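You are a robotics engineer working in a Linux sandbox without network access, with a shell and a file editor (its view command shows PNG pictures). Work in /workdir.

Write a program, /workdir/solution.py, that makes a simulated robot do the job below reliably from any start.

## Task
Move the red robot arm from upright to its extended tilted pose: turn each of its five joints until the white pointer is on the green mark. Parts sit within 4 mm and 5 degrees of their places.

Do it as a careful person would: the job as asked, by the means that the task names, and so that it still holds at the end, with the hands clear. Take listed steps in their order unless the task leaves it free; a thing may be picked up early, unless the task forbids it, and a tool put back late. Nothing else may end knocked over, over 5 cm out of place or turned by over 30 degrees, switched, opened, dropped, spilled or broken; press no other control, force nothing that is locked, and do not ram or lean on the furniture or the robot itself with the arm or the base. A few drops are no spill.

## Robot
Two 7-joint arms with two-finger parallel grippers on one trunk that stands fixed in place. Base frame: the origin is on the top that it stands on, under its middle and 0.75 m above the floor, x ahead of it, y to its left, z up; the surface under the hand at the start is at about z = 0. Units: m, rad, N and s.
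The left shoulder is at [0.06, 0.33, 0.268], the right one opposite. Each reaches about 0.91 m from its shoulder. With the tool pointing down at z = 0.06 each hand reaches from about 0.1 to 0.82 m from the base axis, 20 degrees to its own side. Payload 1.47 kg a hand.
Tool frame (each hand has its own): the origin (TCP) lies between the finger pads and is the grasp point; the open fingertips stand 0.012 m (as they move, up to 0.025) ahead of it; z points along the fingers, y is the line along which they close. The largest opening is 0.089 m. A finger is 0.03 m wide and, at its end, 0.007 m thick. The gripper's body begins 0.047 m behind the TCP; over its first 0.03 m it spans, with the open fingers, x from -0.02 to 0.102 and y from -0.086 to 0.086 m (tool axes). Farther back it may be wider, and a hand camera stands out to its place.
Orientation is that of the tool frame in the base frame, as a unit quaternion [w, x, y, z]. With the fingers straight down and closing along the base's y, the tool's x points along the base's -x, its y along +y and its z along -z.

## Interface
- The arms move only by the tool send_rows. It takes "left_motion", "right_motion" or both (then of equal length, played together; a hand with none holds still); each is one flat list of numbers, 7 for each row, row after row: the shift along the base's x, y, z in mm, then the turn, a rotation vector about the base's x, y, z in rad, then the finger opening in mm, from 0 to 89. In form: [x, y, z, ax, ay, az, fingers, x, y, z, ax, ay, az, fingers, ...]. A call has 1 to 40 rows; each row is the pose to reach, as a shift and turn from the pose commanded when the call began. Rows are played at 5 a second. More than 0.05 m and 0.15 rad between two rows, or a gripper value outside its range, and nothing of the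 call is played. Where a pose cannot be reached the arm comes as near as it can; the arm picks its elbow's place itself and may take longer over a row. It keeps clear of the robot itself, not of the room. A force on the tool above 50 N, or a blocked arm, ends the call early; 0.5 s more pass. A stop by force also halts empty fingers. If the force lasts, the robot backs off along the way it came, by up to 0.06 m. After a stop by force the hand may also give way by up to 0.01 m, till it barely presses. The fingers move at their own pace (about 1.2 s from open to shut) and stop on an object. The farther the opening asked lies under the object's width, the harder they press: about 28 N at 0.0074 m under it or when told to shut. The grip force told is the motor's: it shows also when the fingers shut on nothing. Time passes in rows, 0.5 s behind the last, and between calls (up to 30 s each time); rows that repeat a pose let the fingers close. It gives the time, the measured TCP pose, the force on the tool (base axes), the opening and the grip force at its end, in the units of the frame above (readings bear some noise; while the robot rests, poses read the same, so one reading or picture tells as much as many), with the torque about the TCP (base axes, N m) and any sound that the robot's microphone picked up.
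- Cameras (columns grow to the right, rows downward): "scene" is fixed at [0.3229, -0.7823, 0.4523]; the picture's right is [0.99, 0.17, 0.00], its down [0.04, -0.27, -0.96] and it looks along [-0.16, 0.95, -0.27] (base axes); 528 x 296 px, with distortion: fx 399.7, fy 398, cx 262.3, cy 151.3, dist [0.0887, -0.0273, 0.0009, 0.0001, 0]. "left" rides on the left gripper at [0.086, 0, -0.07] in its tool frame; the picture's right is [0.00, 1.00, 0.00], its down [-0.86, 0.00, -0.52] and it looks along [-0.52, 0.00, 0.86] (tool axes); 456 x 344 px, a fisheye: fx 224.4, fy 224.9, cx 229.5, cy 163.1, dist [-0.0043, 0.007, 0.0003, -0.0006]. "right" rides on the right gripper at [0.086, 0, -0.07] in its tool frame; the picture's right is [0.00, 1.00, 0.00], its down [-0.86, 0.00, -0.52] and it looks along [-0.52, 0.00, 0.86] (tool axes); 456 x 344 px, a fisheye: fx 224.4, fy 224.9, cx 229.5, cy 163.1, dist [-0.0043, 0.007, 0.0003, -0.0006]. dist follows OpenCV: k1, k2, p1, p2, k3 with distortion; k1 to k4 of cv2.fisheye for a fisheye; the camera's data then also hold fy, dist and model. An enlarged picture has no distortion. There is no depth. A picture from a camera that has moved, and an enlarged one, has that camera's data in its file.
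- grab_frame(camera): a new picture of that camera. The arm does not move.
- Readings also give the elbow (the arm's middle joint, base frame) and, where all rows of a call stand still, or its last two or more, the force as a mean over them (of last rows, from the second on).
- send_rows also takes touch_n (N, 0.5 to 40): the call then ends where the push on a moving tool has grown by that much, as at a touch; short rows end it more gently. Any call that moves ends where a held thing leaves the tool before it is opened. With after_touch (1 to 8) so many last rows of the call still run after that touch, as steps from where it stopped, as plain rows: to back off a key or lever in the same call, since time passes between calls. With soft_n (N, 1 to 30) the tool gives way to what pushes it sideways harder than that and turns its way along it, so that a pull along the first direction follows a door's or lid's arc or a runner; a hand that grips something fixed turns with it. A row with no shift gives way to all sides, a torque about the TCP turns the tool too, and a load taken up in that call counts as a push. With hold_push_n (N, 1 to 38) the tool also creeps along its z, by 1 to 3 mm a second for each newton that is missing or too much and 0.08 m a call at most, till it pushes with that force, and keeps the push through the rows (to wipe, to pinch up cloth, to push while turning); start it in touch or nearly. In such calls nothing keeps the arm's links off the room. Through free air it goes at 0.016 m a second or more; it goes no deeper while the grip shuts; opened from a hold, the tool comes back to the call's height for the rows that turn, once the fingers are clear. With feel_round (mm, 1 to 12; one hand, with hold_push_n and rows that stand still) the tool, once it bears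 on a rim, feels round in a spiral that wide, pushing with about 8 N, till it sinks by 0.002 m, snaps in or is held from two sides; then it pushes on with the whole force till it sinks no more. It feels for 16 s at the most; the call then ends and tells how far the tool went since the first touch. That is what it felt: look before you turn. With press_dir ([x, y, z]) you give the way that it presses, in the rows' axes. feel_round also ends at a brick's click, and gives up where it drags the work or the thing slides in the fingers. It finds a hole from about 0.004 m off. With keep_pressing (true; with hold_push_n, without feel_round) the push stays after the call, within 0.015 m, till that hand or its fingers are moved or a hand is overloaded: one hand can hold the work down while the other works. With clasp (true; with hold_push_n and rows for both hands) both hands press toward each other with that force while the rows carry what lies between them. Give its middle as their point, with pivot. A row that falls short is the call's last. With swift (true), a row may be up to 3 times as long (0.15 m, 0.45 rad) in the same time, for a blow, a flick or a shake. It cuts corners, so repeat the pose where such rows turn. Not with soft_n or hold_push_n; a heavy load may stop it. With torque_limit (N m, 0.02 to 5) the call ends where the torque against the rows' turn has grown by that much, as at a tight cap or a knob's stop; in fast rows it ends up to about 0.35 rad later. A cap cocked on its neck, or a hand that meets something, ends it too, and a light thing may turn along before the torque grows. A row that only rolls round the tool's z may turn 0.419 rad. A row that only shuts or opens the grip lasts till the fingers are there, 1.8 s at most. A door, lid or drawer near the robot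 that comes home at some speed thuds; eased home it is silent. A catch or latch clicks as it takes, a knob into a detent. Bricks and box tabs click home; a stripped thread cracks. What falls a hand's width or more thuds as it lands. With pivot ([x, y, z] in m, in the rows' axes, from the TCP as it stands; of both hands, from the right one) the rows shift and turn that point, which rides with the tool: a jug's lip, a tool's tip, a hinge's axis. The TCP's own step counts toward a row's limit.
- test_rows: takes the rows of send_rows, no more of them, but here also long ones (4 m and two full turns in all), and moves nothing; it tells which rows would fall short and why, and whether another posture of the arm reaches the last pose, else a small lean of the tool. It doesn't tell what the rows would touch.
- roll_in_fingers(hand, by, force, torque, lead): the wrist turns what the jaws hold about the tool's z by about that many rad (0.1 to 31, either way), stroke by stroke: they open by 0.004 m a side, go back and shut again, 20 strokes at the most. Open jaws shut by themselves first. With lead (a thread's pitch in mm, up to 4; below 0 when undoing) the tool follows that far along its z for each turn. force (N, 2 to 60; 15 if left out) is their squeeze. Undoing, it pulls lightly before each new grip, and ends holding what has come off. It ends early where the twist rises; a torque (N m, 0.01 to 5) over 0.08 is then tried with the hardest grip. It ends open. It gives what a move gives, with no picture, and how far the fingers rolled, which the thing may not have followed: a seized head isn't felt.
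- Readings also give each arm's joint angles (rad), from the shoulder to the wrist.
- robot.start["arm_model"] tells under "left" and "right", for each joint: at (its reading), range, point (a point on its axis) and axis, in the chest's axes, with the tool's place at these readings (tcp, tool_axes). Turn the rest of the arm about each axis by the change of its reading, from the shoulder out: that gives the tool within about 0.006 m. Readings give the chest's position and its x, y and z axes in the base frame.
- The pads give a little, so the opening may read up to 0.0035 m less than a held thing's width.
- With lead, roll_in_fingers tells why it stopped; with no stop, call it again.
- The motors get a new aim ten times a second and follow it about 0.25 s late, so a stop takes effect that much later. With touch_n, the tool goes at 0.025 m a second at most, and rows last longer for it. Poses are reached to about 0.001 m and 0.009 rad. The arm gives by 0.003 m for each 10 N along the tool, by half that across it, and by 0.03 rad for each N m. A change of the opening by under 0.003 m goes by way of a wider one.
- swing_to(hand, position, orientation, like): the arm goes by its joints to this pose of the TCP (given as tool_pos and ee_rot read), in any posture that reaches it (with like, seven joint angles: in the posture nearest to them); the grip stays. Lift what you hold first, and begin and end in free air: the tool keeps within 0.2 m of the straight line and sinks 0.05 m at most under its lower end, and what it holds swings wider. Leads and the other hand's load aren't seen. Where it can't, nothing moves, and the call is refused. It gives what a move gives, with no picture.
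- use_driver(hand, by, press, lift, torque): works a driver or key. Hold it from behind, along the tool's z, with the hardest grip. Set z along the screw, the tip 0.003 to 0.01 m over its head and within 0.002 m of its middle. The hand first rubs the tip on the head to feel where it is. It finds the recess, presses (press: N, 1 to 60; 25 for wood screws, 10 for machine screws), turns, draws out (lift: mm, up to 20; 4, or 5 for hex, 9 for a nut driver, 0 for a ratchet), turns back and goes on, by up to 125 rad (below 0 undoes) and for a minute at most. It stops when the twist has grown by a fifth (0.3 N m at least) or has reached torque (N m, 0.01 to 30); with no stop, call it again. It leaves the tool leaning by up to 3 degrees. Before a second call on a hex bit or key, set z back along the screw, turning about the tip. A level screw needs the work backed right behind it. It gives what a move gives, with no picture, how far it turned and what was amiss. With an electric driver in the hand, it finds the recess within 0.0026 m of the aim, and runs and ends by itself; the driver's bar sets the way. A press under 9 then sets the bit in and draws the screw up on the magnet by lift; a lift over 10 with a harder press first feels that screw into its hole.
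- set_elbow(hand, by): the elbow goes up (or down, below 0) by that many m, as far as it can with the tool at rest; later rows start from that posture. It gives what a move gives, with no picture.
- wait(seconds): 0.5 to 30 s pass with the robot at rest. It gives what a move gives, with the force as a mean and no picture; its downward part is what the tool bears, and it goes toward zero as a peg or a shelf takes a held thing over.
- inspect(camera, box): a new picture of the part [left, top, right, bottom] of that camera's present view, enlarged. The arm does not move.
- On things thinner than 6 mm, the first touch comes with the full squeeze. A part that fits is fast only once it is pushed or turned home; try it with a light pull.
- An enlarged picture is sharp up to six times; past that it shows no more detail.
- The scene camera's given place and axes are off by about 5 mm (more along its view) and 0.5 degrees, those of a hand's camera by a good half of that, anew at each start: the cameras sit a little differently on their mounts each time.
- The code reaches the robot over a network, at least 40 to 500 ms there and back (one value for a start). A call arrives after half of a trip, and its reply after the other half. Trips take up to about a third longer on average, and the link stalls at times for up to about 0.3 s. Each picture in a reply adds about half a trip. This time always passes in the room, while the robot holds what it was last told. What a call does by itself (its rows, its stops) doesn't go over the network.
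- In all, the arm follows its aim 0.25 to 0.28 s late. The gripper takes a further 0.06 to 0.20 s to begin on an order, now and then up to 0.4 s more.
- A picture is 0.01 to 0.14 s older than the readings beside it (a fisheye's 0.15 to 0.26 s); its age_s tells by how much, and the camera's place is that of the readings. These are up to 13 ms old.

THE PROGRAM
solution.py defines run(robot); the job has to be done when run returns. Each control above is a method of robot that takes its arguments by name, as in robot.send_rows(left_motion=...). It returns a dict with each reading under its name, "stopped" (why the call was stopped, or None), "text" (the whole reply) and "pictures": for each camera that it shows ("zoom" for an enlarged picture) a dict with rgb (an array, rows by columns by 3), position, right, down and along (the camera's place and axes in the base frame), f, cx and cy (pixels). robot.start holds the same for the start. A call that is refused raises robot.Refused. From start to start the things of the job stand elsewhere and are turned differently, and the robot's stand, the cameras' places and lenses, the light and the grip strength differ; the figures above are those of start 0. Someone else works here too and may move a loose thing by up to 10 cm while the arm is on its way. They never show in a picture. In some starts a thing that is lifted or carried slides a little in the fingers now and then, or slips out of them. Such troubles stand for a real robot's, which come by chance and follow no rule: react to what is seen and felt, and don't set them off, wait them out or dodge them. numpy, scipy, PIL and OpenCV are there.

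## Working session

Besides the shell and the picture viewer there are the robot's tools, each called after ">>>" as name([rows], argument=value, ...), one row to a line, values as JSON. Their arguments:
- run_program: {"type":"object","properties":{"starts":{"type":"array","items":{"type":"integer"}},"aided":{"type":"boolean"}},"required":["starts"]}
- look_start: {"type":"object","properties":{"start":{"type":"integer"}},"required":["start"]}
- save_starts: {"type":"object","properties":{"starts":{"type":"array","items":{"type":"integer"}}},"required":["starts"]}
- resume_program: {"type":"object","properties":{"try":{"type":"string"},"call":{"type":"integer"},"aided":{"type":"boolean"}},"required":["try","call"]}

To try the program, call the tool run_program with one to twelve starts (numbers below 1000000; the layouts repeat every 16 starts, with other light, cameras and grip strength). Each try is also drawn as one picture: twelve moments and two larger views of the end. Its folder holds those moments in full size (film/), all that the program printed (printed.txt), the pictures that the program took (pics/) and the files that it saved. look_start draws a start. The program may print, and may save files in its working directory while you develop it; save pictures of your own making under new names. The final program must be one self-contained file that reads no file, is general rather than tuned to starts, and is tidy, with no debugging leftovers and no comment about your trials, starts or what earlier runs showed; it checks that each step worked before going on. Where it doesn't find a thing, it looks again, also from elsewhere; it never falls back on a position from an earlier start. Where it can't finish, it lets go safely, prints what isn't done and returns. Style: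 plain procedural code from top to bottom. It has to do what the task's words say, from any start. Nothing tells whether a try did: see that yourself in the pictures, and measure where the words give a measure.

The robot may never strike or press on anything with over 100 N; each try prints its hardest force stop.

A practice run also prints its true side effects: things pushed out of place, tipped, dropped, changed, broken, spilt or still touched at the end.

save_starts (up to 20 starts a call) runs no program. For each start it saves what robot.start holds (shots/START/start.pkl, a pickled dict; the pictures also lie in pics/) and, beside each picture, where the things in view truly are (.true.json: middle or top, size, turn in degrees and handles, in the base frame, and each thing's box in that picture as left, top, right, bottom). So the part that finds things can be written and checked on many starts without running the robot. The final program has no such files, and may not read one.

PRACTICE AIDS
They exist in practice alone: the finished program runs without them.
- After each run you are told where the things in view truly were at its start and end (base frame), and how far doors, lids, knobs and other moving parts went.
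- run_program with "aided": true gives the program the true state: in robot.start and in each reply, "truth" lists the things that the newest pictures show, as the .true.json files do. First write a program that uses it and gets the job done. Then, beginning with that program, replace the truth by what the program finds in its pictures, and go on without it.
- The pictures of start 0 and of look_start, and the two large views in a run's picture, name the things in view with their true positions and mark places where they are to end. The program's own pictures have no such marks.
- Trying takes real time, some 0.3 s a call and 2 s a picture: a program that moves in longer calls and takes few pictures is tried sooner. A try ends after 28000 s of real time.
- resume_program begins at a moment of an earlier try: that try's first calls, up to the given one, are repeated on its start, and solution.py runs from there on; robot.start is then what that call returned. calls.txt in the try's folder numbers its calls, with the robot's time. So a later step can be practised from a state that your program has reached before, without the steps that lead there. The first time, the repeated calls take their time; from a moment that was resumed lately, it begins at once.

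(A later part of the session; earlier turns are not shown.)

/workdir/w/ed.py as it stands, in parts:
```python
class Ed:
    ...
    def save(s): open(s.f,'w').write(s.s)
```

View /workdir/runs/022_start1604/film.png

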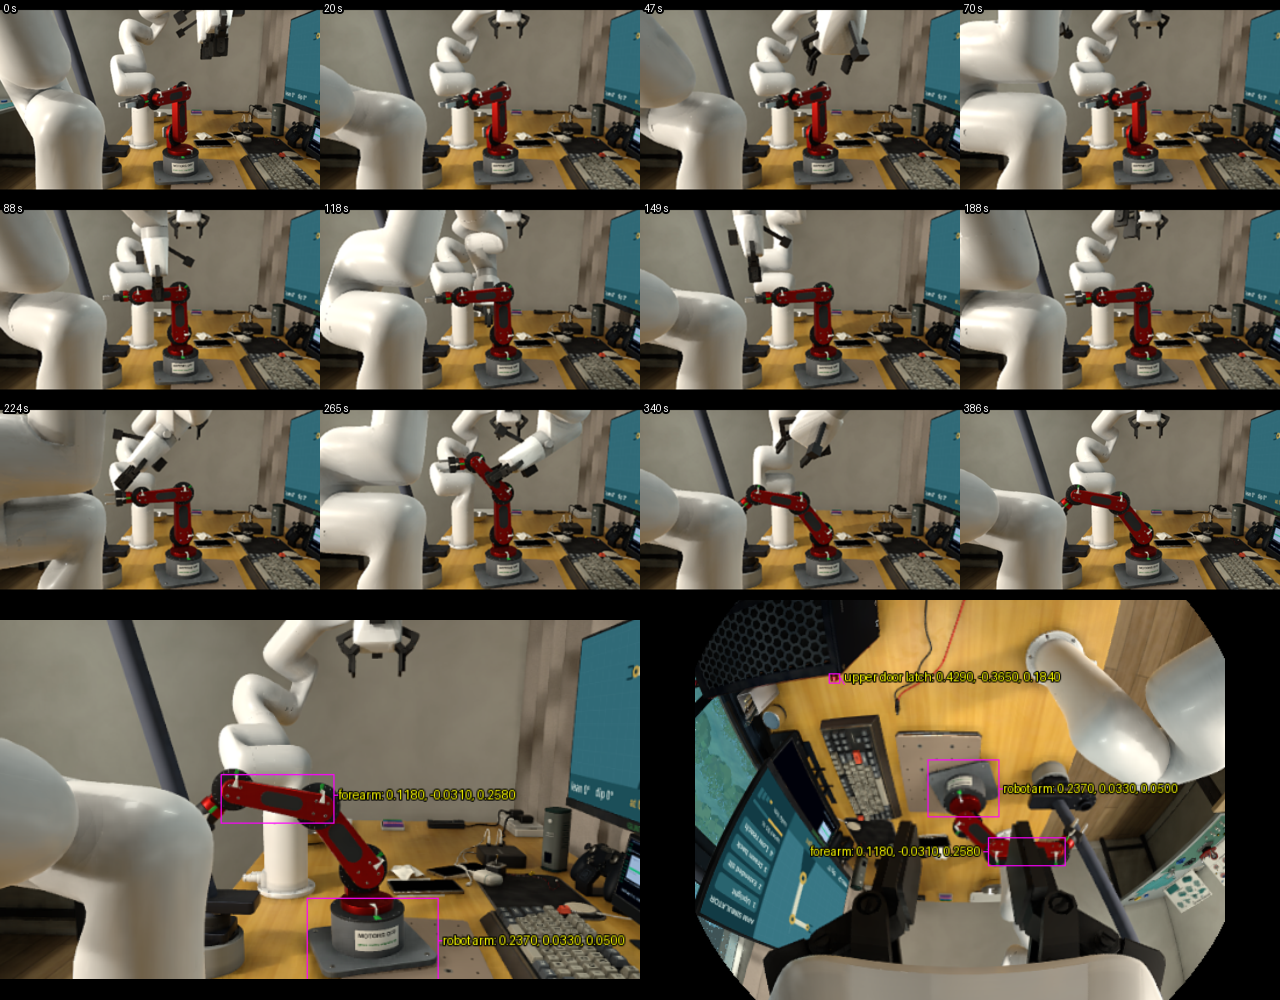

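View /workdir/runs/022_start1603/film.png

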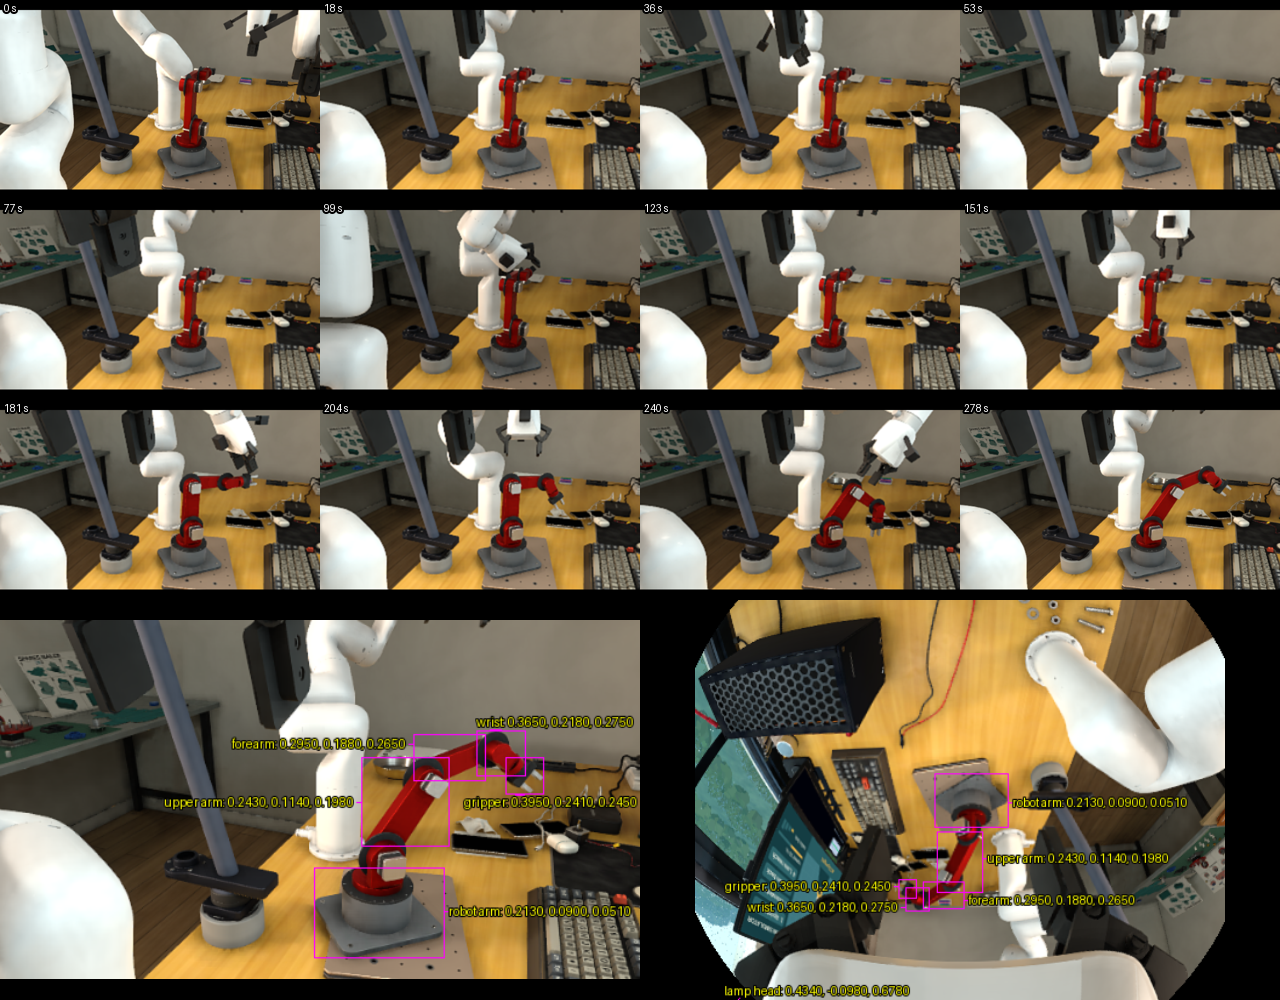

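>>> run_program(starts=[1608,1609,1610,1611,1612,1613,1614,1615])

```text
start 1608: the program ran to its end; ended at 390 s after 212 calls; force stops 0; side effects: none; picture: runs/023_start1608/film.png
truly, at the start (base frame, m): robot arm middle [0.2, 0.053, 0.05], turned 113.0 degrees; gripper middle [0.362, -0.015, 0.272], turned to -0.0 degrees (shut -30.0, open 150.0); wrist middle [0.317, 0.004, 0.272], turned to -0.2 degrees (shut -90.0, open 60.0); forearm middle [0.252, 0.053, 0.271], turned to -0.4 degrees (shut -30.0, open 80.0); upper arm middle [0.194, 0.051, 0.209], turned to -0.9 degrees (shut -70.0, open 25.0); monitor power button middle [0.602, -0.203, 0.213], slid to -0.0 (shut 0.0, open 0.002); monitor middle [0.624, 0.027, 0.347], turned to 0.0 degrees (shut -12.0, open 12.0); right ctrl key middle [0.472, -0.091, 0.03], slid to -0.0 (shut 0.0, open 0.004); menu key middle [0.472, -0.068, 0.03], slid to -0.0 (shut 0.0, open 0.004); left arrow key middle [0.472, -0.118, 0.03], slid to -0.0 (shut 0.0, open 0.004); down arrow key middle [0.472, -0.137, 0.03], slid to -0.0 (shut 0.0, open 0.004); system key middle [0.472, -0.044, 0.03], slid to -0.0 (shut 0.0, open 0.004); right shift key middle [0.491, -0.077, 0.032], slid to -0.0 (shut 0.0, open 0.004); arm turret middle [0.19, 0.035, 0.12], turned to 45.2 degrees (shut -100.0, open 100.0); right arrow key middle [0.472, -0.156, 0.03], slid to -0.0 (shut 0.0, open 0.004); right alt key middle [0.472, -0.02, 0.03], slid to -0.0 (shut 0.0, open 0.004)
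truly, at the end (base frame, m): robot arm middle [0.199, 0.053, 0.05], turned 113.0 degrees; gripper middle [0.288, -0.164, 0.245], turned to 90.0 degrees (shut -30.0, open 150.0); wrist middle [0.272, -0.129, 0.275], turned to -54.9 degrees (shut -90.0, open 60.0); upper door latch middle [0.429, -0.365, 0.184], turned to 0.0 degrees (shut 0.0, open 90.0); forearm middle [0.263, -0.054, 0.265], turned to 50.5 degrees (shut -30.0, open 80.0)
truly, parts that move: gripper turns from -30 (shut) to 150 (open) degrees: -0 at the start, -0.2 to 90.1 on the way, 90 at the end; wrist turns from -90 (shut) to 60 (open) degrees: -0.2 at the start, -54.9 to 0.8 on the way, -54.9 at the end; forearm turns from -30 (shut) to 80 (open) degrees: -0.4 at the start, -3.2 to 50.5 on the way, 50.5 at the end; upper arm turns from -70 (shut) to 25 (open) degrees: -0.9 at the start, -34.6 to -0.5 on the way, -34.4 at the end; monitor power button slides from 0 (shut) to 2 (open) mm: -0 at the start, -0 to -0 on the way, -0 at the end; monitor turns from -12 (shut) to 12 (open) degrees: 0 at the start, 0 to 0 on the way, 0 at the end; right ctrl key slides from 0 (shut) to 4 (open) mm: -0 at the start, -0 to -0 on the way, -0 at the end; menu key slides from 0 (shut) to 4 (open) mm: -0 at the start, -0 to -0 on the way, -0 at the end
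The turret is on its mark, 0.4 degrees from the middle.
The shoulder is on its mark, 0.6 degrees from the middle.
The elbow is on its mark, 0.7 degrees from the middle.
The wrist is on its mark, 0.2 degrees from the middle.
The claw roll is on its mark, 0.3 degrees from the middle.

start 1609: the program ran to its end; ended at 395 s after 246 calls; force stops 0; side effects: none; picture: runs/023_start1609/film.png
truly, at the start (base frame, m): robot arm middle [0.198, 0.097, 0.051], turned 117.0 degrees; gripper middle [0.371, 0.041, 0.27], turned to -0.0 degrees (shut -30.0, open 150.0); wrist middle [0.325, 0.057, 0.27], turned to -0.1 degrees (shut -90.0, open 60.0); monitor middle [0.624, 0.077, 0.347], turned to 0.0 degrees (shut -12.0, open 12.0); forearm middle [0.257, 0.102, 0.271], turned to -0.4 degrees (shut -30.0, open 80.0); charging plug middle [0.482, 0.487, 0.015], turned -148.0 degrees; earbud case middle [0.497, 0.464, 0.015], turned -148.0 degrees; phone middle [0.457, 0.533, 0.006], turned -60.0 degrees; stepper motor middle [0.58, 0.48, 0.019], turned -38.0 degrees; crumpled tissue middle [0.328, 0.497, 0.014]; earbud case lid middle [0.514, 0.436, 0.016], turned to -0.0 degrees (shut 0.0, open 100.0); spare plug middle [0.458, 0.441, 0.003], turned -115.0 degrees; upper arm middle [0.197, 0.096, 0.21], turned to -0.0 degrees (shut -70.0, open 25.0); phone middle [0.359, 0.409, 0.004], turned -81.0 degrees; slash key middle [0.491, 0.009, 0.032], slid to -0.0 (shut 0.0, open 0.004); system key middle [0.472, 0.006, 0.03], slid to -0.0 (shut 0.0, open 0.004)
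truly, at the end (base frame, m): robot arm middle [0.198, 0.097, 0.051], turned 117.0 degrees; upper door latch middle [0.429, -0.315, 0.184], turned to 0.0 degrees (shut 0.0, open 90.0); gripper middle [0.301, -0.116, 0.247], turned to 91.9 degrees (shut -30.0, open 150.0); wrist middle [0.285, -0.081, 0.276], turned to -54.4 degrees (shut -90.0, open 60.0); upper arm middle [0.214, 0.062, 0.198], turned to -34.1 degrees (shut -70.0, open 25.0); forearm middle [0.273, -0.006, 0.265], turned to 51.3 degrees (shut -30.0, open 80.0)
truly, parts that move: gripper turns from -30 (shut) to 150 (open) degrees: -0 at the start, -0 to 91.9 on the way, 91.9 at the end; wrist turns from -90 (shut) to 60 (open) degrees: -0.1 at the start, -54.4 to 2.1 on the way, -54.4 at the end; monitor turns from -12 (shut) to 12 (open) degrees: 0 at the start, 0 to 0 on the way, 0 at the end; forearm turns from -30 (shut) to 80 (open) degrees: -0.4 at the start, -2.9 to 51.3 on the way, 51.3 at the end; earbud case lid turns from 0 (shut) to 100 (open) degrees: -0 at the start, -0 to -0 on the way, -0 at the end; upper arm turns from -70 (shut) to 25 (open) degrees: -0 at the start, -34.1 to -0 on the way, -34.1 at the end; slash key slides from 0 (shut) to 4 (open) mm: -0 at the start, -0 to -0 on the way, -0 at the end; system key slides from 0 (shut) to 4 (open) mm: -0 at the start, -0 to -0 on the way, -0 at the end
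The turret is on its mark, 0.9 degrees from the middle.
The shoulder is on its mark, 0.8 degrees from the middle.
The elbow is on its mark, 1.6 degrees from the middle.
The wrist is on its mark, 0.2 degrees from the middle.
The claw roll is on its mark, 1.8 degrees from the middle.

start 1610: the program ran to its end; ended at 349 s after 208 calls; force stops 0; side effects: none; picture: runs/023_start1610/film.png
truly, at the start (base frame, m): robot arm middle [0.211, -0.02, 0.051], turned 32.0 degrees; forearm middle [0.221, -0.079, 0.271], turned to -0.4 degrees (shut -30.0, open 80.0); wrist middle [0.183, -0.15, 0.27], turned to -0.1 degrees (shut -90.0, open 60.0); gripper middle [0.171, -0.198, 0.27], turned to -0.0 degrees (shut -30.0, open 150.0); upper arm middle [0.21, -0.02, 0.21], turned to -0.0 degrees (shut -70.0, open 25.0); monitor middle [0.624, -0.073, 0.347], turned to 0.0 degrees (shut -12.0, open 12.0); arm turret middle [0.193, -0.016, 0.121], turned to 45.0 degrees (shut -100.0, open 100.0); system key middle [0.472, -0.144, 0.03], slid to -0.0 (shut 0.0, open 0.004); menu key middle [0.472, -0.168, 0.03], slid to -0.0 (shut 0.0, open 0.004); right alt key middle [0.472, -0.12, 0.03], slid to -0.0 (shut 0.0, open 0.004); right ctrl key middle [0.472, -0.191, 0.03], slid to -0.0 (shut 0.0, open 0.004); slash key middle [0.491, -0.141, 0.032], slid to -0.0 (shut 0.0, open 0.004); left arrow key middle [0.472, -0.218, 0.03], slid to -0.0 (shut 0.0, open 0.004); right shift key middle [0.491, -0.177, 0.032], slid to -0.0 (shut 0.0, open 0.004); dot key middle [0.491, -0.122, 0.032], slid to -0.0 (shut 0.0, open 0.004); comma key middle [0.491, -0.103, 0.032], slid to -0.0 (shut 0.0, open 0.004)
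truly, at the end (base frame, m): robot arm middle [0.211, -0.02, 0.051], turned 32.0 degrees; upper door latch middle [0.429, -0.465, 0.184], turned to 0.0 degrees (shut 0.0, open 90.0); forearm middle [0.117, -0.108, 0.262], turned to 49.2 degrees (shut -30.0, open 80.0); wrist middle [0.044, -0.13, 0.27], turned to -55.5 degrees (shut -90.0, open 60.0); gripper middle [0.012, -0.148, 0.238], turned to 91.0 degrees (shut -30.0, open 150.0); monitor power button middle [0.602, -0.303, 0.213], slid to -0.0 (shut 0.0, open 0.002); upper arm middle [0.178, -0.041, 0.198], turned to -34.5 degrees (shut -70.0, open 25.0); lamp arm middle [0.692, -0.396, 0.517], turned to 0.0 degrees (shut -10.0, open 30.0)
truly, parts that move: forearm turns from -30 (shut) to 80 (open) degrees: -0.4 at the start, -1.4 to 49.2 on the way, 49.2 at the end; wrist turns from -90 (shut) to 60 (open) degrees: -0.1 at the start, -55.5 to 0.2 on the way, -55.5 at the end; gripper turns from -30 (shut) to 150 (open) degrees: -0 at the start, -0 to 91.3 on the way, 91 at the end; upper arm turns from -70 (shut) to 25 (open) degrees: -0 at the start, -34.6 to -0 on the way, -34.5 at the end; monitor turns from -12 (shut) to 12 (open) degrees: 0 at the start, 0 to 0 on the way, 0 at the end; arm turret turns from -100 (shut) to 100 (open) degrees: 45 at the start, -0.1 to 45.4 on the way, 0.7 at the end; system key slides from 0 (shut) to 4 (open) mm: -0 at the start, -0 to -0 on the way, -0 at the end; menu key slides from 0 (shut) to 4 (open) mm: -0 at the start, -0 to -0 on the way, -0 at the end
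The turret is on its mark, 0.5 degrees from the middle.
The shoulder is on its mark, 0.4 degrees from the middle.
The elbow is on its mark, 0.3 degrees from the middle.
The wrist is on its mark, 0.9 degrees from the middle.
The claw roll is on its mark, 0.5 degrees from the middle.

start 1611: the program ran to its end; ended at 300 s after 188 calls; force stops 0; side effects: none; picture: runs/023_start1611/film.png
truly, at the start (base frame, m): robot arm middle [0.193, -0.012, 0.05], turned -131.0 degrees; monitor middle [0.574, 0.077, 0.347], turned to 0.0 degrees (shut -12.0, open 12.0); wrist middle [0.18, 0.12, 0.27], turned to -0.1 degrees (shut -90.0, open 60.0); gripper middle [0.178, 0.168, 0.27], turned to 0.0 degrees (shut -30.0, open 150.0); upper door latch middle [0.379, -0.315, 0.184], turned to 0.0 degrees (shut 0.0, open 90.0); forearm middle [0.164, 0.04, 0.27], turned to -0.2 degrees (shut -30.0, open 80.0); upper arm middle [0.193, -0.013, 0.209], turned to -0.2 degrees (shut -70.0, open 25.0); arm turret middle [0.211, -0.011, 0.12], turned to 45.0 degrees (shut -100.0, open 100.0); space key middle [0.421, 0.101, 0.031], slid to -0.0 (shut 0.0, open 0.004); alt key middle [0.421, 0.173, 0.03], slid to -0.0 (shut 0.0, open 0.004); letter c key middle [0.44, 0.142, 0.032], slid to -0.0 (shut 0.0, open 0.004); letter v key middle [0.44, 0.123, 0.032], slid to -0.0 (shut 0.0, open 0.004); letter x key middle [0.44, 0.161, 0.032], slid to -0.0 (shut 0.0, open 0.004); letter b key middle [0.44, 0.104, 0.032], slid to -0.0 (shut 0.0, open 0.004); computer side door middle [0.512, -0.322, 0.106], turned to 0.0 degrees (shut 0.0, open 50.0); letter z key middle [0.44, 0.18, 0.032], slid to -0.0 (shut 0.0, open 0.004)
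truly, at the end (base frame, m): robot arm middle [0.193, -0.012, 0.05], turned -131.0 degrees; upper door latch middle [0.379, -0.315, 0.184], turned to 0.0 degrees (shut 0.0, open 90.0); wrist middle [0.322, 0.136, 0.276], turned to -54.5 degrees (shut -90.0, open 60.0); gripper middle [0.348, 0.164, 0.246], turned to 91.7 degrees (shut -30.0, open 150.0); forearm middle [0.257, 0.096, 0.265], turned to 50.7 degrees (shut -30.0, open 80.0); lamp arm middle [0.642, -0.246, 0.517], turned to 0.0 degrees (shut -10.0, open 30.0)
truly, parts that move: monitor turns from -12 (shut) to 12 (open) degrees: 0 at the start, 0 to 0 on the way, 0 at the end; wrist turns from -90 (shut) to 60 (open) degrees: -0.1 at the start, -54.5 to 0.6 on the way, -54.5 at the end; gripper turns from -30 (shut) to 150 (open) degrees: 0 at the start, -0.6 to 91.7 on the way, 91.7 at the end; upper door latch turns from 0 (shut) to 90 (open) degrees: 0 at the start, 0 to 0 on the way, 0 at the end; forearm turns from -30 (shut) to 80 (open) degrees: -0.2 at the start, -1.2 to 50.7 on the way, 50.7 at the end; upper arm turns from -70 (shut) to 25 (open) degrees: -0.2 at the start, -34.3 to 0.3 on the way, -34.3 at the end; arm turret turns from -100 (shut) to 100 (open) degrees: 45 at the start, -1 to 45.4 on the way, -0.7 at the end; space key slides from 0 (shut) to 4 (open) mm: -0 at the start, -0 to -0 on the way, -0 at the end
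The turret is on its mark, 0.8 degrees from the middle.
The shoulder is on its mark, 0.8 degrees from the middle.
The elbow is on its mark, 0.6 degrees from the middle.
The wrist is on its mark, 0.5 degrees from the middle.
The claw roll is on its mark, 1.0 degrees from the middle.

start 1612: the program ran to its end; ended at 478 s after 241 calls; force stops 0; side effects: none; picture: runs/023_start1612/film.png
truly, at the start (base frame, m): robot arm middle [0.161, -0.013, 0.05], turned 71.0 degrees; gripper middle [0.225, -0.178, 0.271], turned to -0.0 degrees (shut -30.0, open 150.0); wrist middle [0.205, -0.134, 0.271], turned to -0.2 degrees (shut -90.0, open 60.0); forearm middle [0.191, -0.054, 0.271], turned to -0.3 degrees (shut -30.0, open 80.0); monitor middle [0.574, -0.023, 0.347], turned to 0.0 degrees (shut -12.0, open 12.0); upper arm middle [0.149, -0.014, 0.208], turned to -0.5 degrees (shut -70.0, open 25.0); upper door latch middle [0.379, -0.415, 0.184], turned to 0.0 degrees (shut 0.0, open 90.0); ctrl key middle [0.421, 0.121, 0.03], slid to -0.0 (shut 0.0, open 0.004); function key middle [0.421, 0.097, 0.03], slid to -0.0 (shut 0.0, open 0.004); shift key middle [0.44, 0.111, 0.032], slid to -0.0 (shut 0.0, open 0.004); alt key middle [0.421, 0.073, 0.03], slid to -0.0 (shut 0.0, open 0.004); letter z key middle [0.44, 0.08, 0.032], slid to -0.0 (shut 0.0, open 0.004); caps lock key middle [0.459, 0.116, 0.033], slid to -0.0 (shut 0.0, open 0.004); letter a key middle [0.459, 0.09, 0.033], slid to -0.0 (shut 0.0, open 0.004); letter x key middle [0.44, 0.061, 0.032], slid to -0.0 (shut 0.0, open 0.004); tab key middle [0.478, 0.119, 0.035], slid to -0.0 (shut 0.0, open 0.004)
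truly, at the end (base frame, m): robot arm middle [0.144, 0.016, 0.048], turned 85.0 degrees; upper door latch middle [0.379, -0.415, 0.184], turned to 0.0 degrees (shut 0.0, open 90.0); wrist middle [0.087, -0.186, 0.26], turned to -54.2 degrees (shut -90.0, open 60.0); gripper middle [0.087, -0.224, 0.229], turned to 90.7 degrees (shut -30.0, open 150.0); forearm middle [0.117, -0.116, 0.257], turned to 50.4 degrees (shut -30.0, open 80.0); monitor power button middle [0.552, -0.252, 0.213], slid to -0.0 (shut 0.0, open 0.002)
truly, parts that move: gripper turns from -30 (shut) to 150 (open) degrees: -0 at the start, -0.2 to 90.8 on the way, 90.7 at the end; wrist turns from -90 (shut) to 60 (open) degrees: -0.2 at the start, -54.2 to -0.2 on the way, -54.2 at the end; forearm turns from -30 (shut) to 80 (open) degrees: -0.3 at the start, -0.8 to 50.4 on the way, 50.4 at the end; monitor turns from -12 (shut) to 12 (open) degrees: 0 at the start, 0 to 0 on the way, 0 at the end; upper arm turns from -70 (shut) to 25 (open) degrees: -0.5 at the start, -34.9 to -0.5 on the way, -34.9 at the end; upper door latch turns from 0 (shut) to 90 (open) degrees: 0 at the start, 0 to 0 on the way, 0 at the end; ctrl key slides from 0 (shut) to 4 (open) mm: -0 at the start, -0 to -0 on the way, -0 at the end; function key slides from 0 (shut) to 4 (open) mm: -0 at the start, -0 to -0 on the way, -0 at the end
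The turret is on its mark, 0.4 degrees from the middle.
The shoulder is on its mark, 0.3 degrees from the middle.
The elbow is on its mark, 0.7 degrees from the middle.
The wrist is on its mark, 0.0 degrees from the middle.
The claw roll is on its mark, 1.2 degrees from the middle.

start 1613: the program ran to its end; ended at 438 s after 268 calls; force stops 0; side effects: none; picture: runs/023_start1613/film.png
truly, at the start (base frame, m): robot arm middle [0.307, 0.021, 0.051], turned 77.0 degrees; gripper middle [0.404, -0.132, 0.27], turned to -0.0 degrees (shut -30.0, open 150.0); wrist middle [0.379, -0.091, 0.27], turned to -0.1 degrees (shut -90.0, open 60.0); forearm middle [0.356, -0.013, 0.271], turned to -0.4 degrees (shut -30.0, open 80.0); upper arm middle [0.306, 0.021, 0.21], turned to -0.0 degrees (shut -70.0, open 25.0); monitor middle [0.624, -0.073, 0.347], turned to 0.0 degrees (shut -12.0, open 12.0); arm turret middle [0.291, 0.011, 0.121], turned to 45.0 degrees (shut -100.0, open 100.0); menu key middle [0.472, -0.168, 0.03], slid to -0.0 (shut 0.0, open 0.004); system key middle [0.472, -0.144, 0.03], slid to -0.0 (shut 0.0, open 0.004); right ctrl key middle [0.472, -0.191, 0.03], slid to -0.0 (shut 0.0, open 0.004); right alt key middle [0.472, -0.12, 0.03], slid to -0.0 (shut 0.0, open 0.004); upper door latch middle [0.429, -0.465, 0.184], turned to 0.0 degrees (shut 0.0, open 90.0); left arrow key middle [0.472, -0.218, 0.03], slid to -0.0 (shut 0.0, open 0.004); slash key middle [0.491, -0.141, 0.032], slid to -0.0 (shut 0.0, open 0.004); right shift key middle [0.491, -0.177, 0.032], slid to -0.0 (shut 0.0, open 0.004); dot key middle [0.491, -0.122, 0.032], slid to -0.0 (shut 0.0, open 0.004)
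truly, at the end (base frame, m): robot arm middle [0.307, 0.021, 0.051], turned 77.0 degrees; gripper middle [0.249, -0.208, 0.243], turned to 90.5 degrees (shut -30.0, open 150.0); wrist middle [0.26, -0.172, 0.274], turned to -56.1 degrees (shut -90.0, open 60.0); upper door latch middle [0.429, -0.465, 0.184], turned to 0.0 degrees (shut 0.0, open 90.0); forearm middle [0.298, -0.107, 0.264], turned to 51.2 degrees (shut -30.0, open 80.0); monitor power button middle [0.602, -0.302, 0.213], slid to -0.0 (shut 0.0, open 0.002)
truly, parts that move: gripper turns from -30 (shut) to 150 (open) degrees: -0 at the start, -0 to 93.2 on the way, 90.5 at the end; wrist turns from -90 (shut) to 60 (open) degrees: -0.1 at the start, -56.3 to 0.7 on the way, -56.1 at the end; forearm turns from -30 (shut) to 80 (open) degrees: -0.4 at the start, -2.4 to 51.2 on the way, 51.2 at the end; upper arm turns from -70 (shut) to 25 (open) degrees: -0 at the start, -35 to 0.8 on the way, -34.5 at the end; monitor turns from -12 (shut) to 12 (open) degrees: 0 at the start, 0 to 0 on the way, 0 at the end; arm turret turns from -100 (shut) to 100 (open) degrees: 45 at the start, -1.4 to 45 on the way, -1.4 at the end; menu key slides from 0 (shut) to 4 (open) mm: -0 at the start, -0 to -0 on the way, -0 at the end; system key slides from 0 (shut) to 4 (open) mm: -0 at the start, -0 to -0 on the way, -0 at the end
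The turret is on its mark, 1.0 degrees from the middle.
The shoulder is on its mark, 0.9 degrees from the middle.
The elbow is on its mark, 0.6 degrees from the middle.
The wrist is on its mark, 2.1 degrees from the middle.
The claw roll is on its mark, 0.3 degrees from the middle.

start 1614: the program ran to its end; ended at 352 s after 213 calls; force stops 0; side effects: none; picture: runs/023_start1614/film.png
truly, at the start (base frame, m): robot arm middle [0.197, -0.076, 0.051], turned 143.0 degrees; gripper middle [0.378, -0.051, 0.27], turned to -0.0 degrees (shut -30.0, open 150.0); upper door latch middle [0.429, -0.465, 0.184], turned to 0.0 degrees (shut 0.0, open 90.0); wrist middle [0.329, -0.057, 0.27], turned to -0.1 degrees (shut -90.0, open 60.0); monitor middle [0.624, -0.073, 0.347], turned to 0.0 degrees (shut -12.0, open 12.0); forearm middle [0.249, -0.046, 0.271], turned to -0.4 degrees (shut -30.0, open 80.0); computer side door middle [0.562, -0.472, 0.106], turned to 0.0 degrees (shut 0.0, open 50.0); lower door latch middle [0.429, -0.465, 0.031], turned to -0.0 degrees (shut 0.0, open 90.0); upper arm middle [0.198, -0.077, 0.21], turned to -0.0 degrees (shut -70.0, open 25.0); computer middle [0.567, -0.542, 0.101], turned -92.0 degrees; barrel plug middle [0.392, -0.303, 0.005], turned -96.0 degrees; right arrow key middle [0.472, -0.256, 0.03], slid to -0.0 (shut 0.0, open 0.004); letter c key middle [0.49, -0.008, 0.032], slid to -0.0 (shut 0.0, open 0.004); letter v key middle [0.49, -0.027, 0.032], slid to -0.0 (shut 0.0, open 0.004); letter x key middle [0.49, 0.011, 0.032], slid to -0.0 (shut 0.0, open 0.004); letter f key middle [0.509, -0.017, 0.033], slid to -0.0 (shut 0.0, open 0.004)
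truly, at the end (base frame, m): robot arm middle [0.197, -0.076, 0.051], turned 143.0 degrees; wrist middle [0.36, -0.195, 0.265], turned to -56.6 degrees (shut -90.0, open 60.0); gripper middle [0.388, -0.217, 0.232], turned to 90.1 degrees (shut -30.0, open 150.0); forearm middle [0.314, -0.134, 0.26], turned to 48.3 degrees (shut -30.0, open 80.0); upper door latch middle [0.429, -0.465, 0.184], turned to 0.0 degrees (shut 0.0, open 90.0); upper arm middle [0.229, -0.101, 0.197], turned to -35.2 degrees (shut -70.0, open 25.0)
truly, parts that move: gripper turns from -30 (shut) to 150 (open) degrees: -0 at the start, -0.4 to 90.2 on the way, 90.1 at the end; upper door latch turns from 0 (shut) to 90 (open) degrees: 0 at the start, 0 to 0 on the way, 0 at the end; wrist turns from -90 (shut) to 60 (open) degrees: -0.1 at the start, -56.6 to -0.1 on the way, -56.6 at the end; monitor turns from -12 (shut) to 12 (open) degrees: 0 at the start, 0 to 0 on the way, 0 at the end; forearm turns from -30 (shut) to 80 (open) degrees: -0.4 at the start, -1.2 to 48.3 on the way, 48.3 at the end; computer side door turns from 0 (shut) to 50 (open) degrees: 0 at the start, 0 to 0 on the way, 0 at the end; lower door latch turns from 0 (shut) to 90 (open) degrees: -0 at the start, -0 to -0 on the way, -0 at the end; upper arm turns from -70 (shut) to 25 (open) degrees: -0 at the start, -35.4 to -0 on the way, -35.2 at the end
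The turret is on its mark, 0.3 degrees from the middle.
The shoulder is on its mark, 0.1 degrees from the middle.
The elbow is on its mark, 1.2 degrees from the middle.
The wrist is on its mark, 1.1 degrees from the middle.
The claw roll is on its mark, 0.0 degrees from the middle.

start 1615: the program ran to its end; ended at 367 s after 189 calls; force stops 0; side effects: none; picture: runs/023_start1615/film.png
truly, at the start (base frame, m): robot arm middle [0.217, -0.058, 0.051], turned 30.0 degrees; forearm middle [0.225, -0.117, 0.271], turned to -0.4 degrees (shut -30.0, open 80.0); wrist middle [0.184, -0.187, 0.27], turned to -0.1 degrees (shut -90.0, open 60.0); gripper middle [0.171, -0.234, 0.27], turned to -0.0 degrees (shut -30.0, open 150.0); upper arm middle [0.216, -0.057, 0.21], turned to -0.0 degrees (shut -70.0, open 25.0); monitor middle [0.624, -0.173, 0.347], turned to 0.0 degrees (shut -12.0, open 12.0); system key middle [0.472, -0.244, 0.03], slid to -0.0 (shut 0.0, open 0.004); menu key middle [0.472, -0.268, 0.03], slid to -0.0 (shut 0.0, open 0.004); right alt key middle [0.472, -0.22, 0.03], slid to -0.0 (shut 0.0, open 0.004); right ctrl key middle [0.472, -0.291, 0.03], slid to -0.0 (shut 0.0, open 0.004); slash key middle [0.491, -0.241, 0.032], slid to -0.0 (shut 0.0, open 0.004); right shift key middle [0.491, -0.277, 0.032], slid to -0.0 (shut 0.0, open 0.004); left arrow key middle [0.472, -0.318, 0.03], slid to -0.0 (shut 0.0, open 0.004); dot key middle [0.491, -0.222, 0.032], slid to -0.0 (shut 0.0, open 0.004); comma key middle [0.491, -0.203, 0.032], slid to -0.0 (shut 0.0, open 0.004); quote key middle [0.51, -0.251, 0.033], slid to -0.0 (shut 0.0, open 0.004)
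truly, at the end (base frame, m): robot arm middle [0.217, -0.058, 0.051], turned 30.0 degrees; forearm middle [0.118, -0.143, 0.262], turned to 49.7 degrees (shut -30.0, open 80.0); wrist middle [0.045, -0.162, 0.269], turned to -54.9 degrees (shut -90.0, open 60.0); upper door latch middle [0.429, -0.565, 0.184], turned to 0.0 degrees (shut 0.0, open 90.0); gripper middle [0.012, -0.18, 0.238], turned to 90.9 degrees (shut -30.0, open 150.0); upper arm middle [0.182, -0.077, 0.198], turned to -35.0 degrees (shut -70.0, open 25.0); monitor power button middle [0.602, -0.403, 0.213], slid to -0.0 (shut 0.0, open 0.002); monitor middle [0.624, -0.173, 0.347], turned to 0.0 degrees (shut -12.0, open 12.0)
truly, parts that move: forearm turns from -30 (shut) to 80 (open) degrees: -0.4 at the start, -0.5 to 49.7 on the way, 49.7 at the end; wrist turns from -90 (shut) to 60 (open) degrees: -0.1 at the start, -54.9 to 0.2 on the way, -54.9 at the end; gripper turns from -30 (shut) to 150 (open) degrees: -0 at the start, -0.2 to 91 on the way, 90.9 at the end; upper arm turns from -70 (shut) to 25 (open) degrees: -0 at the start, -35 to -0 on the way, -35 at the end; monitor turns from -12 (shut) to 12 (open) degrees: 0 at the start, 0 to 0 on the way, 0 at the end; system key slides from 0 (shut) to 4 (open) mm: -0 at the start, -0 to -0 on the way, -0 at the end; menu key slides from 0 (shut) to 4 (open) mm: -0 at the start, -0 to -0 on the way, -0 at the end; right alt key slides from 0 (shut) to 4 (open) mm: -0 at the start, -0 to -0 on the way, -0 at the end
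The turret is on its mark, 0.7 degrees from the middle.
The shoulder is on its mark, 0.1 degrees from the middle.
The elbow is on its mark, 0.3 degrees from the middle.
The wrist is on its mark, 0.1 degrees from the middle.
The claw roll is on its mark, 0.2 degrees from the middle.
```

View /workdir/runs/023_start1612/film.png

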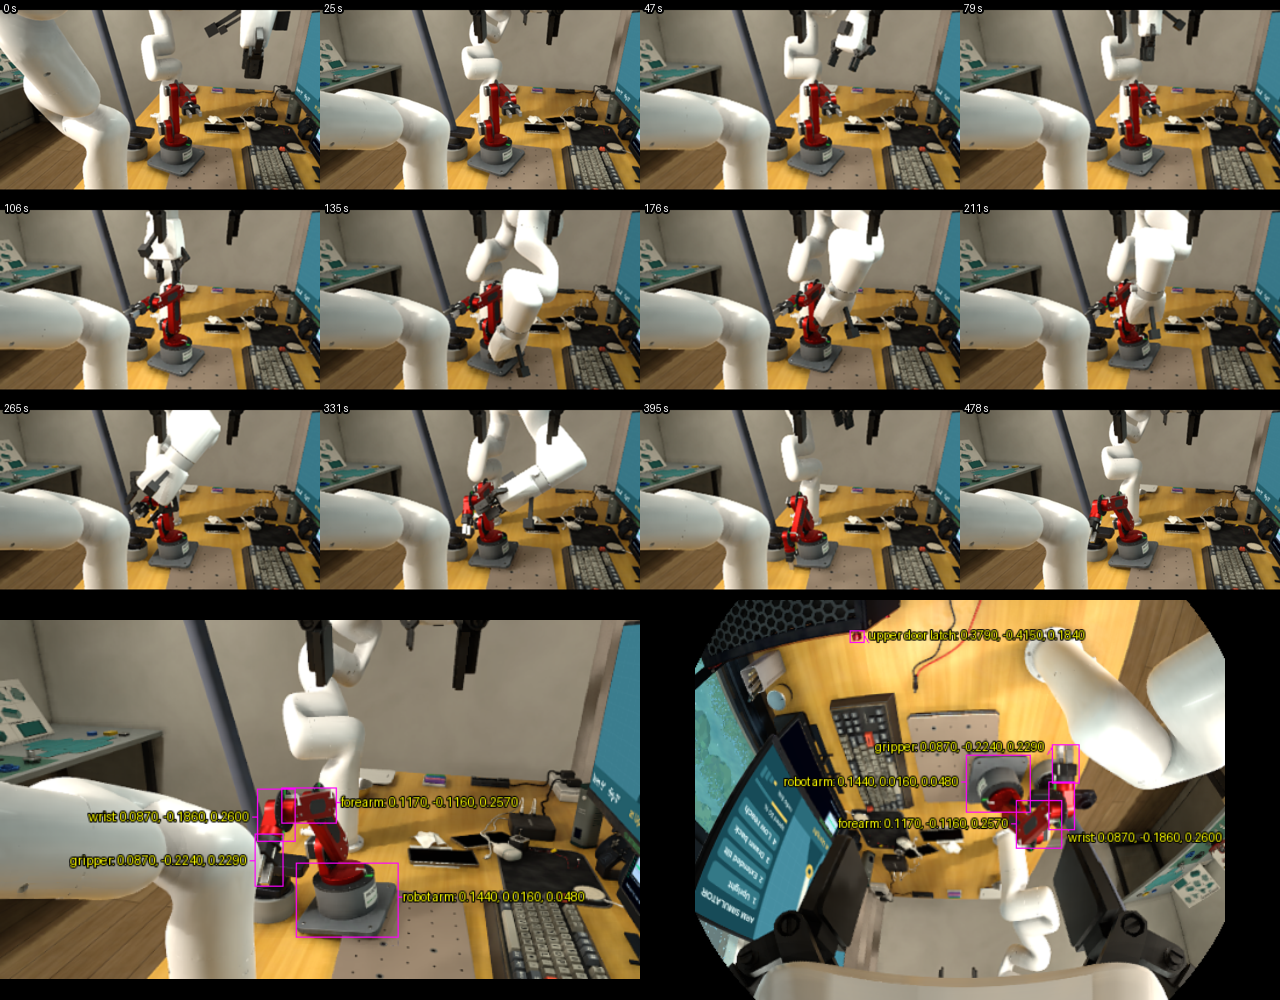

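```bash
cd /workdir && ls runs/023_start1612 runs/023_start1612/film; ls runs/023_start1612/pics | tail -12; tail -30 runs/023_start1612/calls.txt | cut -c1-200
```

```text
runs/023_start1612:
calls.txt
film
film.png
pics
printed.txt
solution.py

runs/023_start1612/film:
00_0s.png
01_25s.png
02_47s.png
03_79s.png
04_106s.png
05_135s.png
06_176s.png
07_211s.png
08_265s.png
09_331s.png
10_395s.png
11_478s.png
266_zoom.json
266_zoom.png
267_zoom.json
267_zoom.png
275_zoom.json
275_zoom.png
276_zoom.json
276_zoom.png
277_zoom.json
277_zoom.png
278_zoom.json
278_zoom.png
212 422.2 s test_rows
213 423.4 s send_rows
214 426.6 s send_rows
215 428.4 s send_rows
216 432.1 s send_rows
217 434.7 s send_rows
218 438.1 s send_rows
219 439.5 s wait
220 440.1 s grab_frame
221 440.8 s inspect
222 441.5 s inspect
223 442.2 s inspect
224 446.4 s send_rows
225 450.4 s send_rows
226 454.4 s send_rows
227 455.9 s wait
228 456.4 s inspect
229 457.1 s inspect
230 457.8 s inspect
231 458.5 s inspect
232 464.0 s send_rows
233 468.2 s send_rows
234 469.6 s set_elbow
235 472.1 s swing_to
236 473.6 s set_elbow
237 475.0 s wait
238 475.4 s inspect
239 476.2 s inspect
240 476.8 s inspect
241 477.5 s inspect
```

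```bash
cd /workdir && ls runs/023_start1612/pics | tail -40 | tr '\n' ' '; python - <<'E'
from PIL import Image
import glob
fs=sorted(glob.glob('runs/023_start1612/pics/*_zoom.png'))[-8:]
ims=[Image.open(f).convert('RGB') for f in fs]
print([i.size for i in ims])
W=Image.new('RGB',(4*400,2*400))
for k,i in enumerate(ims):
    i.thumbnail((400,400)); W.paste(i,((k%4)*400,(k//4)*400))
W.save('w/end1612.png')
E
```

```text
228_left.json 228_left.png 229_zoom.json 229_zoom.png 230_zoom.json 230_zoom.png 231_zoom.json 231_zoom.png 243_left.json 243_left.png 244_zoom.json 244_zoom.png 245_zoom.json 245_zoom.png 246_zoom.json 246_zoom.png 256_left.json 256_left.png 257_zoom.json 257_zoom.png 258_zoom.json 258_zoom.png 259_zoom.json 259_zoom.png 264_zoom.json 264_zoom.png 265_zoom.json 265_zoom.png 266_zoom.json 266_zoom.png 267_zoom.json 267_zoom.png 275_zoom.json 275_zoom.png 276_zoom.json 276_zoom.png 277_zoom.json 277_zoom.png 278_zoom.json 278_zoom.png [(456, 456), (456, 456), (528, 296), (528, 296), (456, 456), (456, 456), (528, 296), (528, 296)]
```

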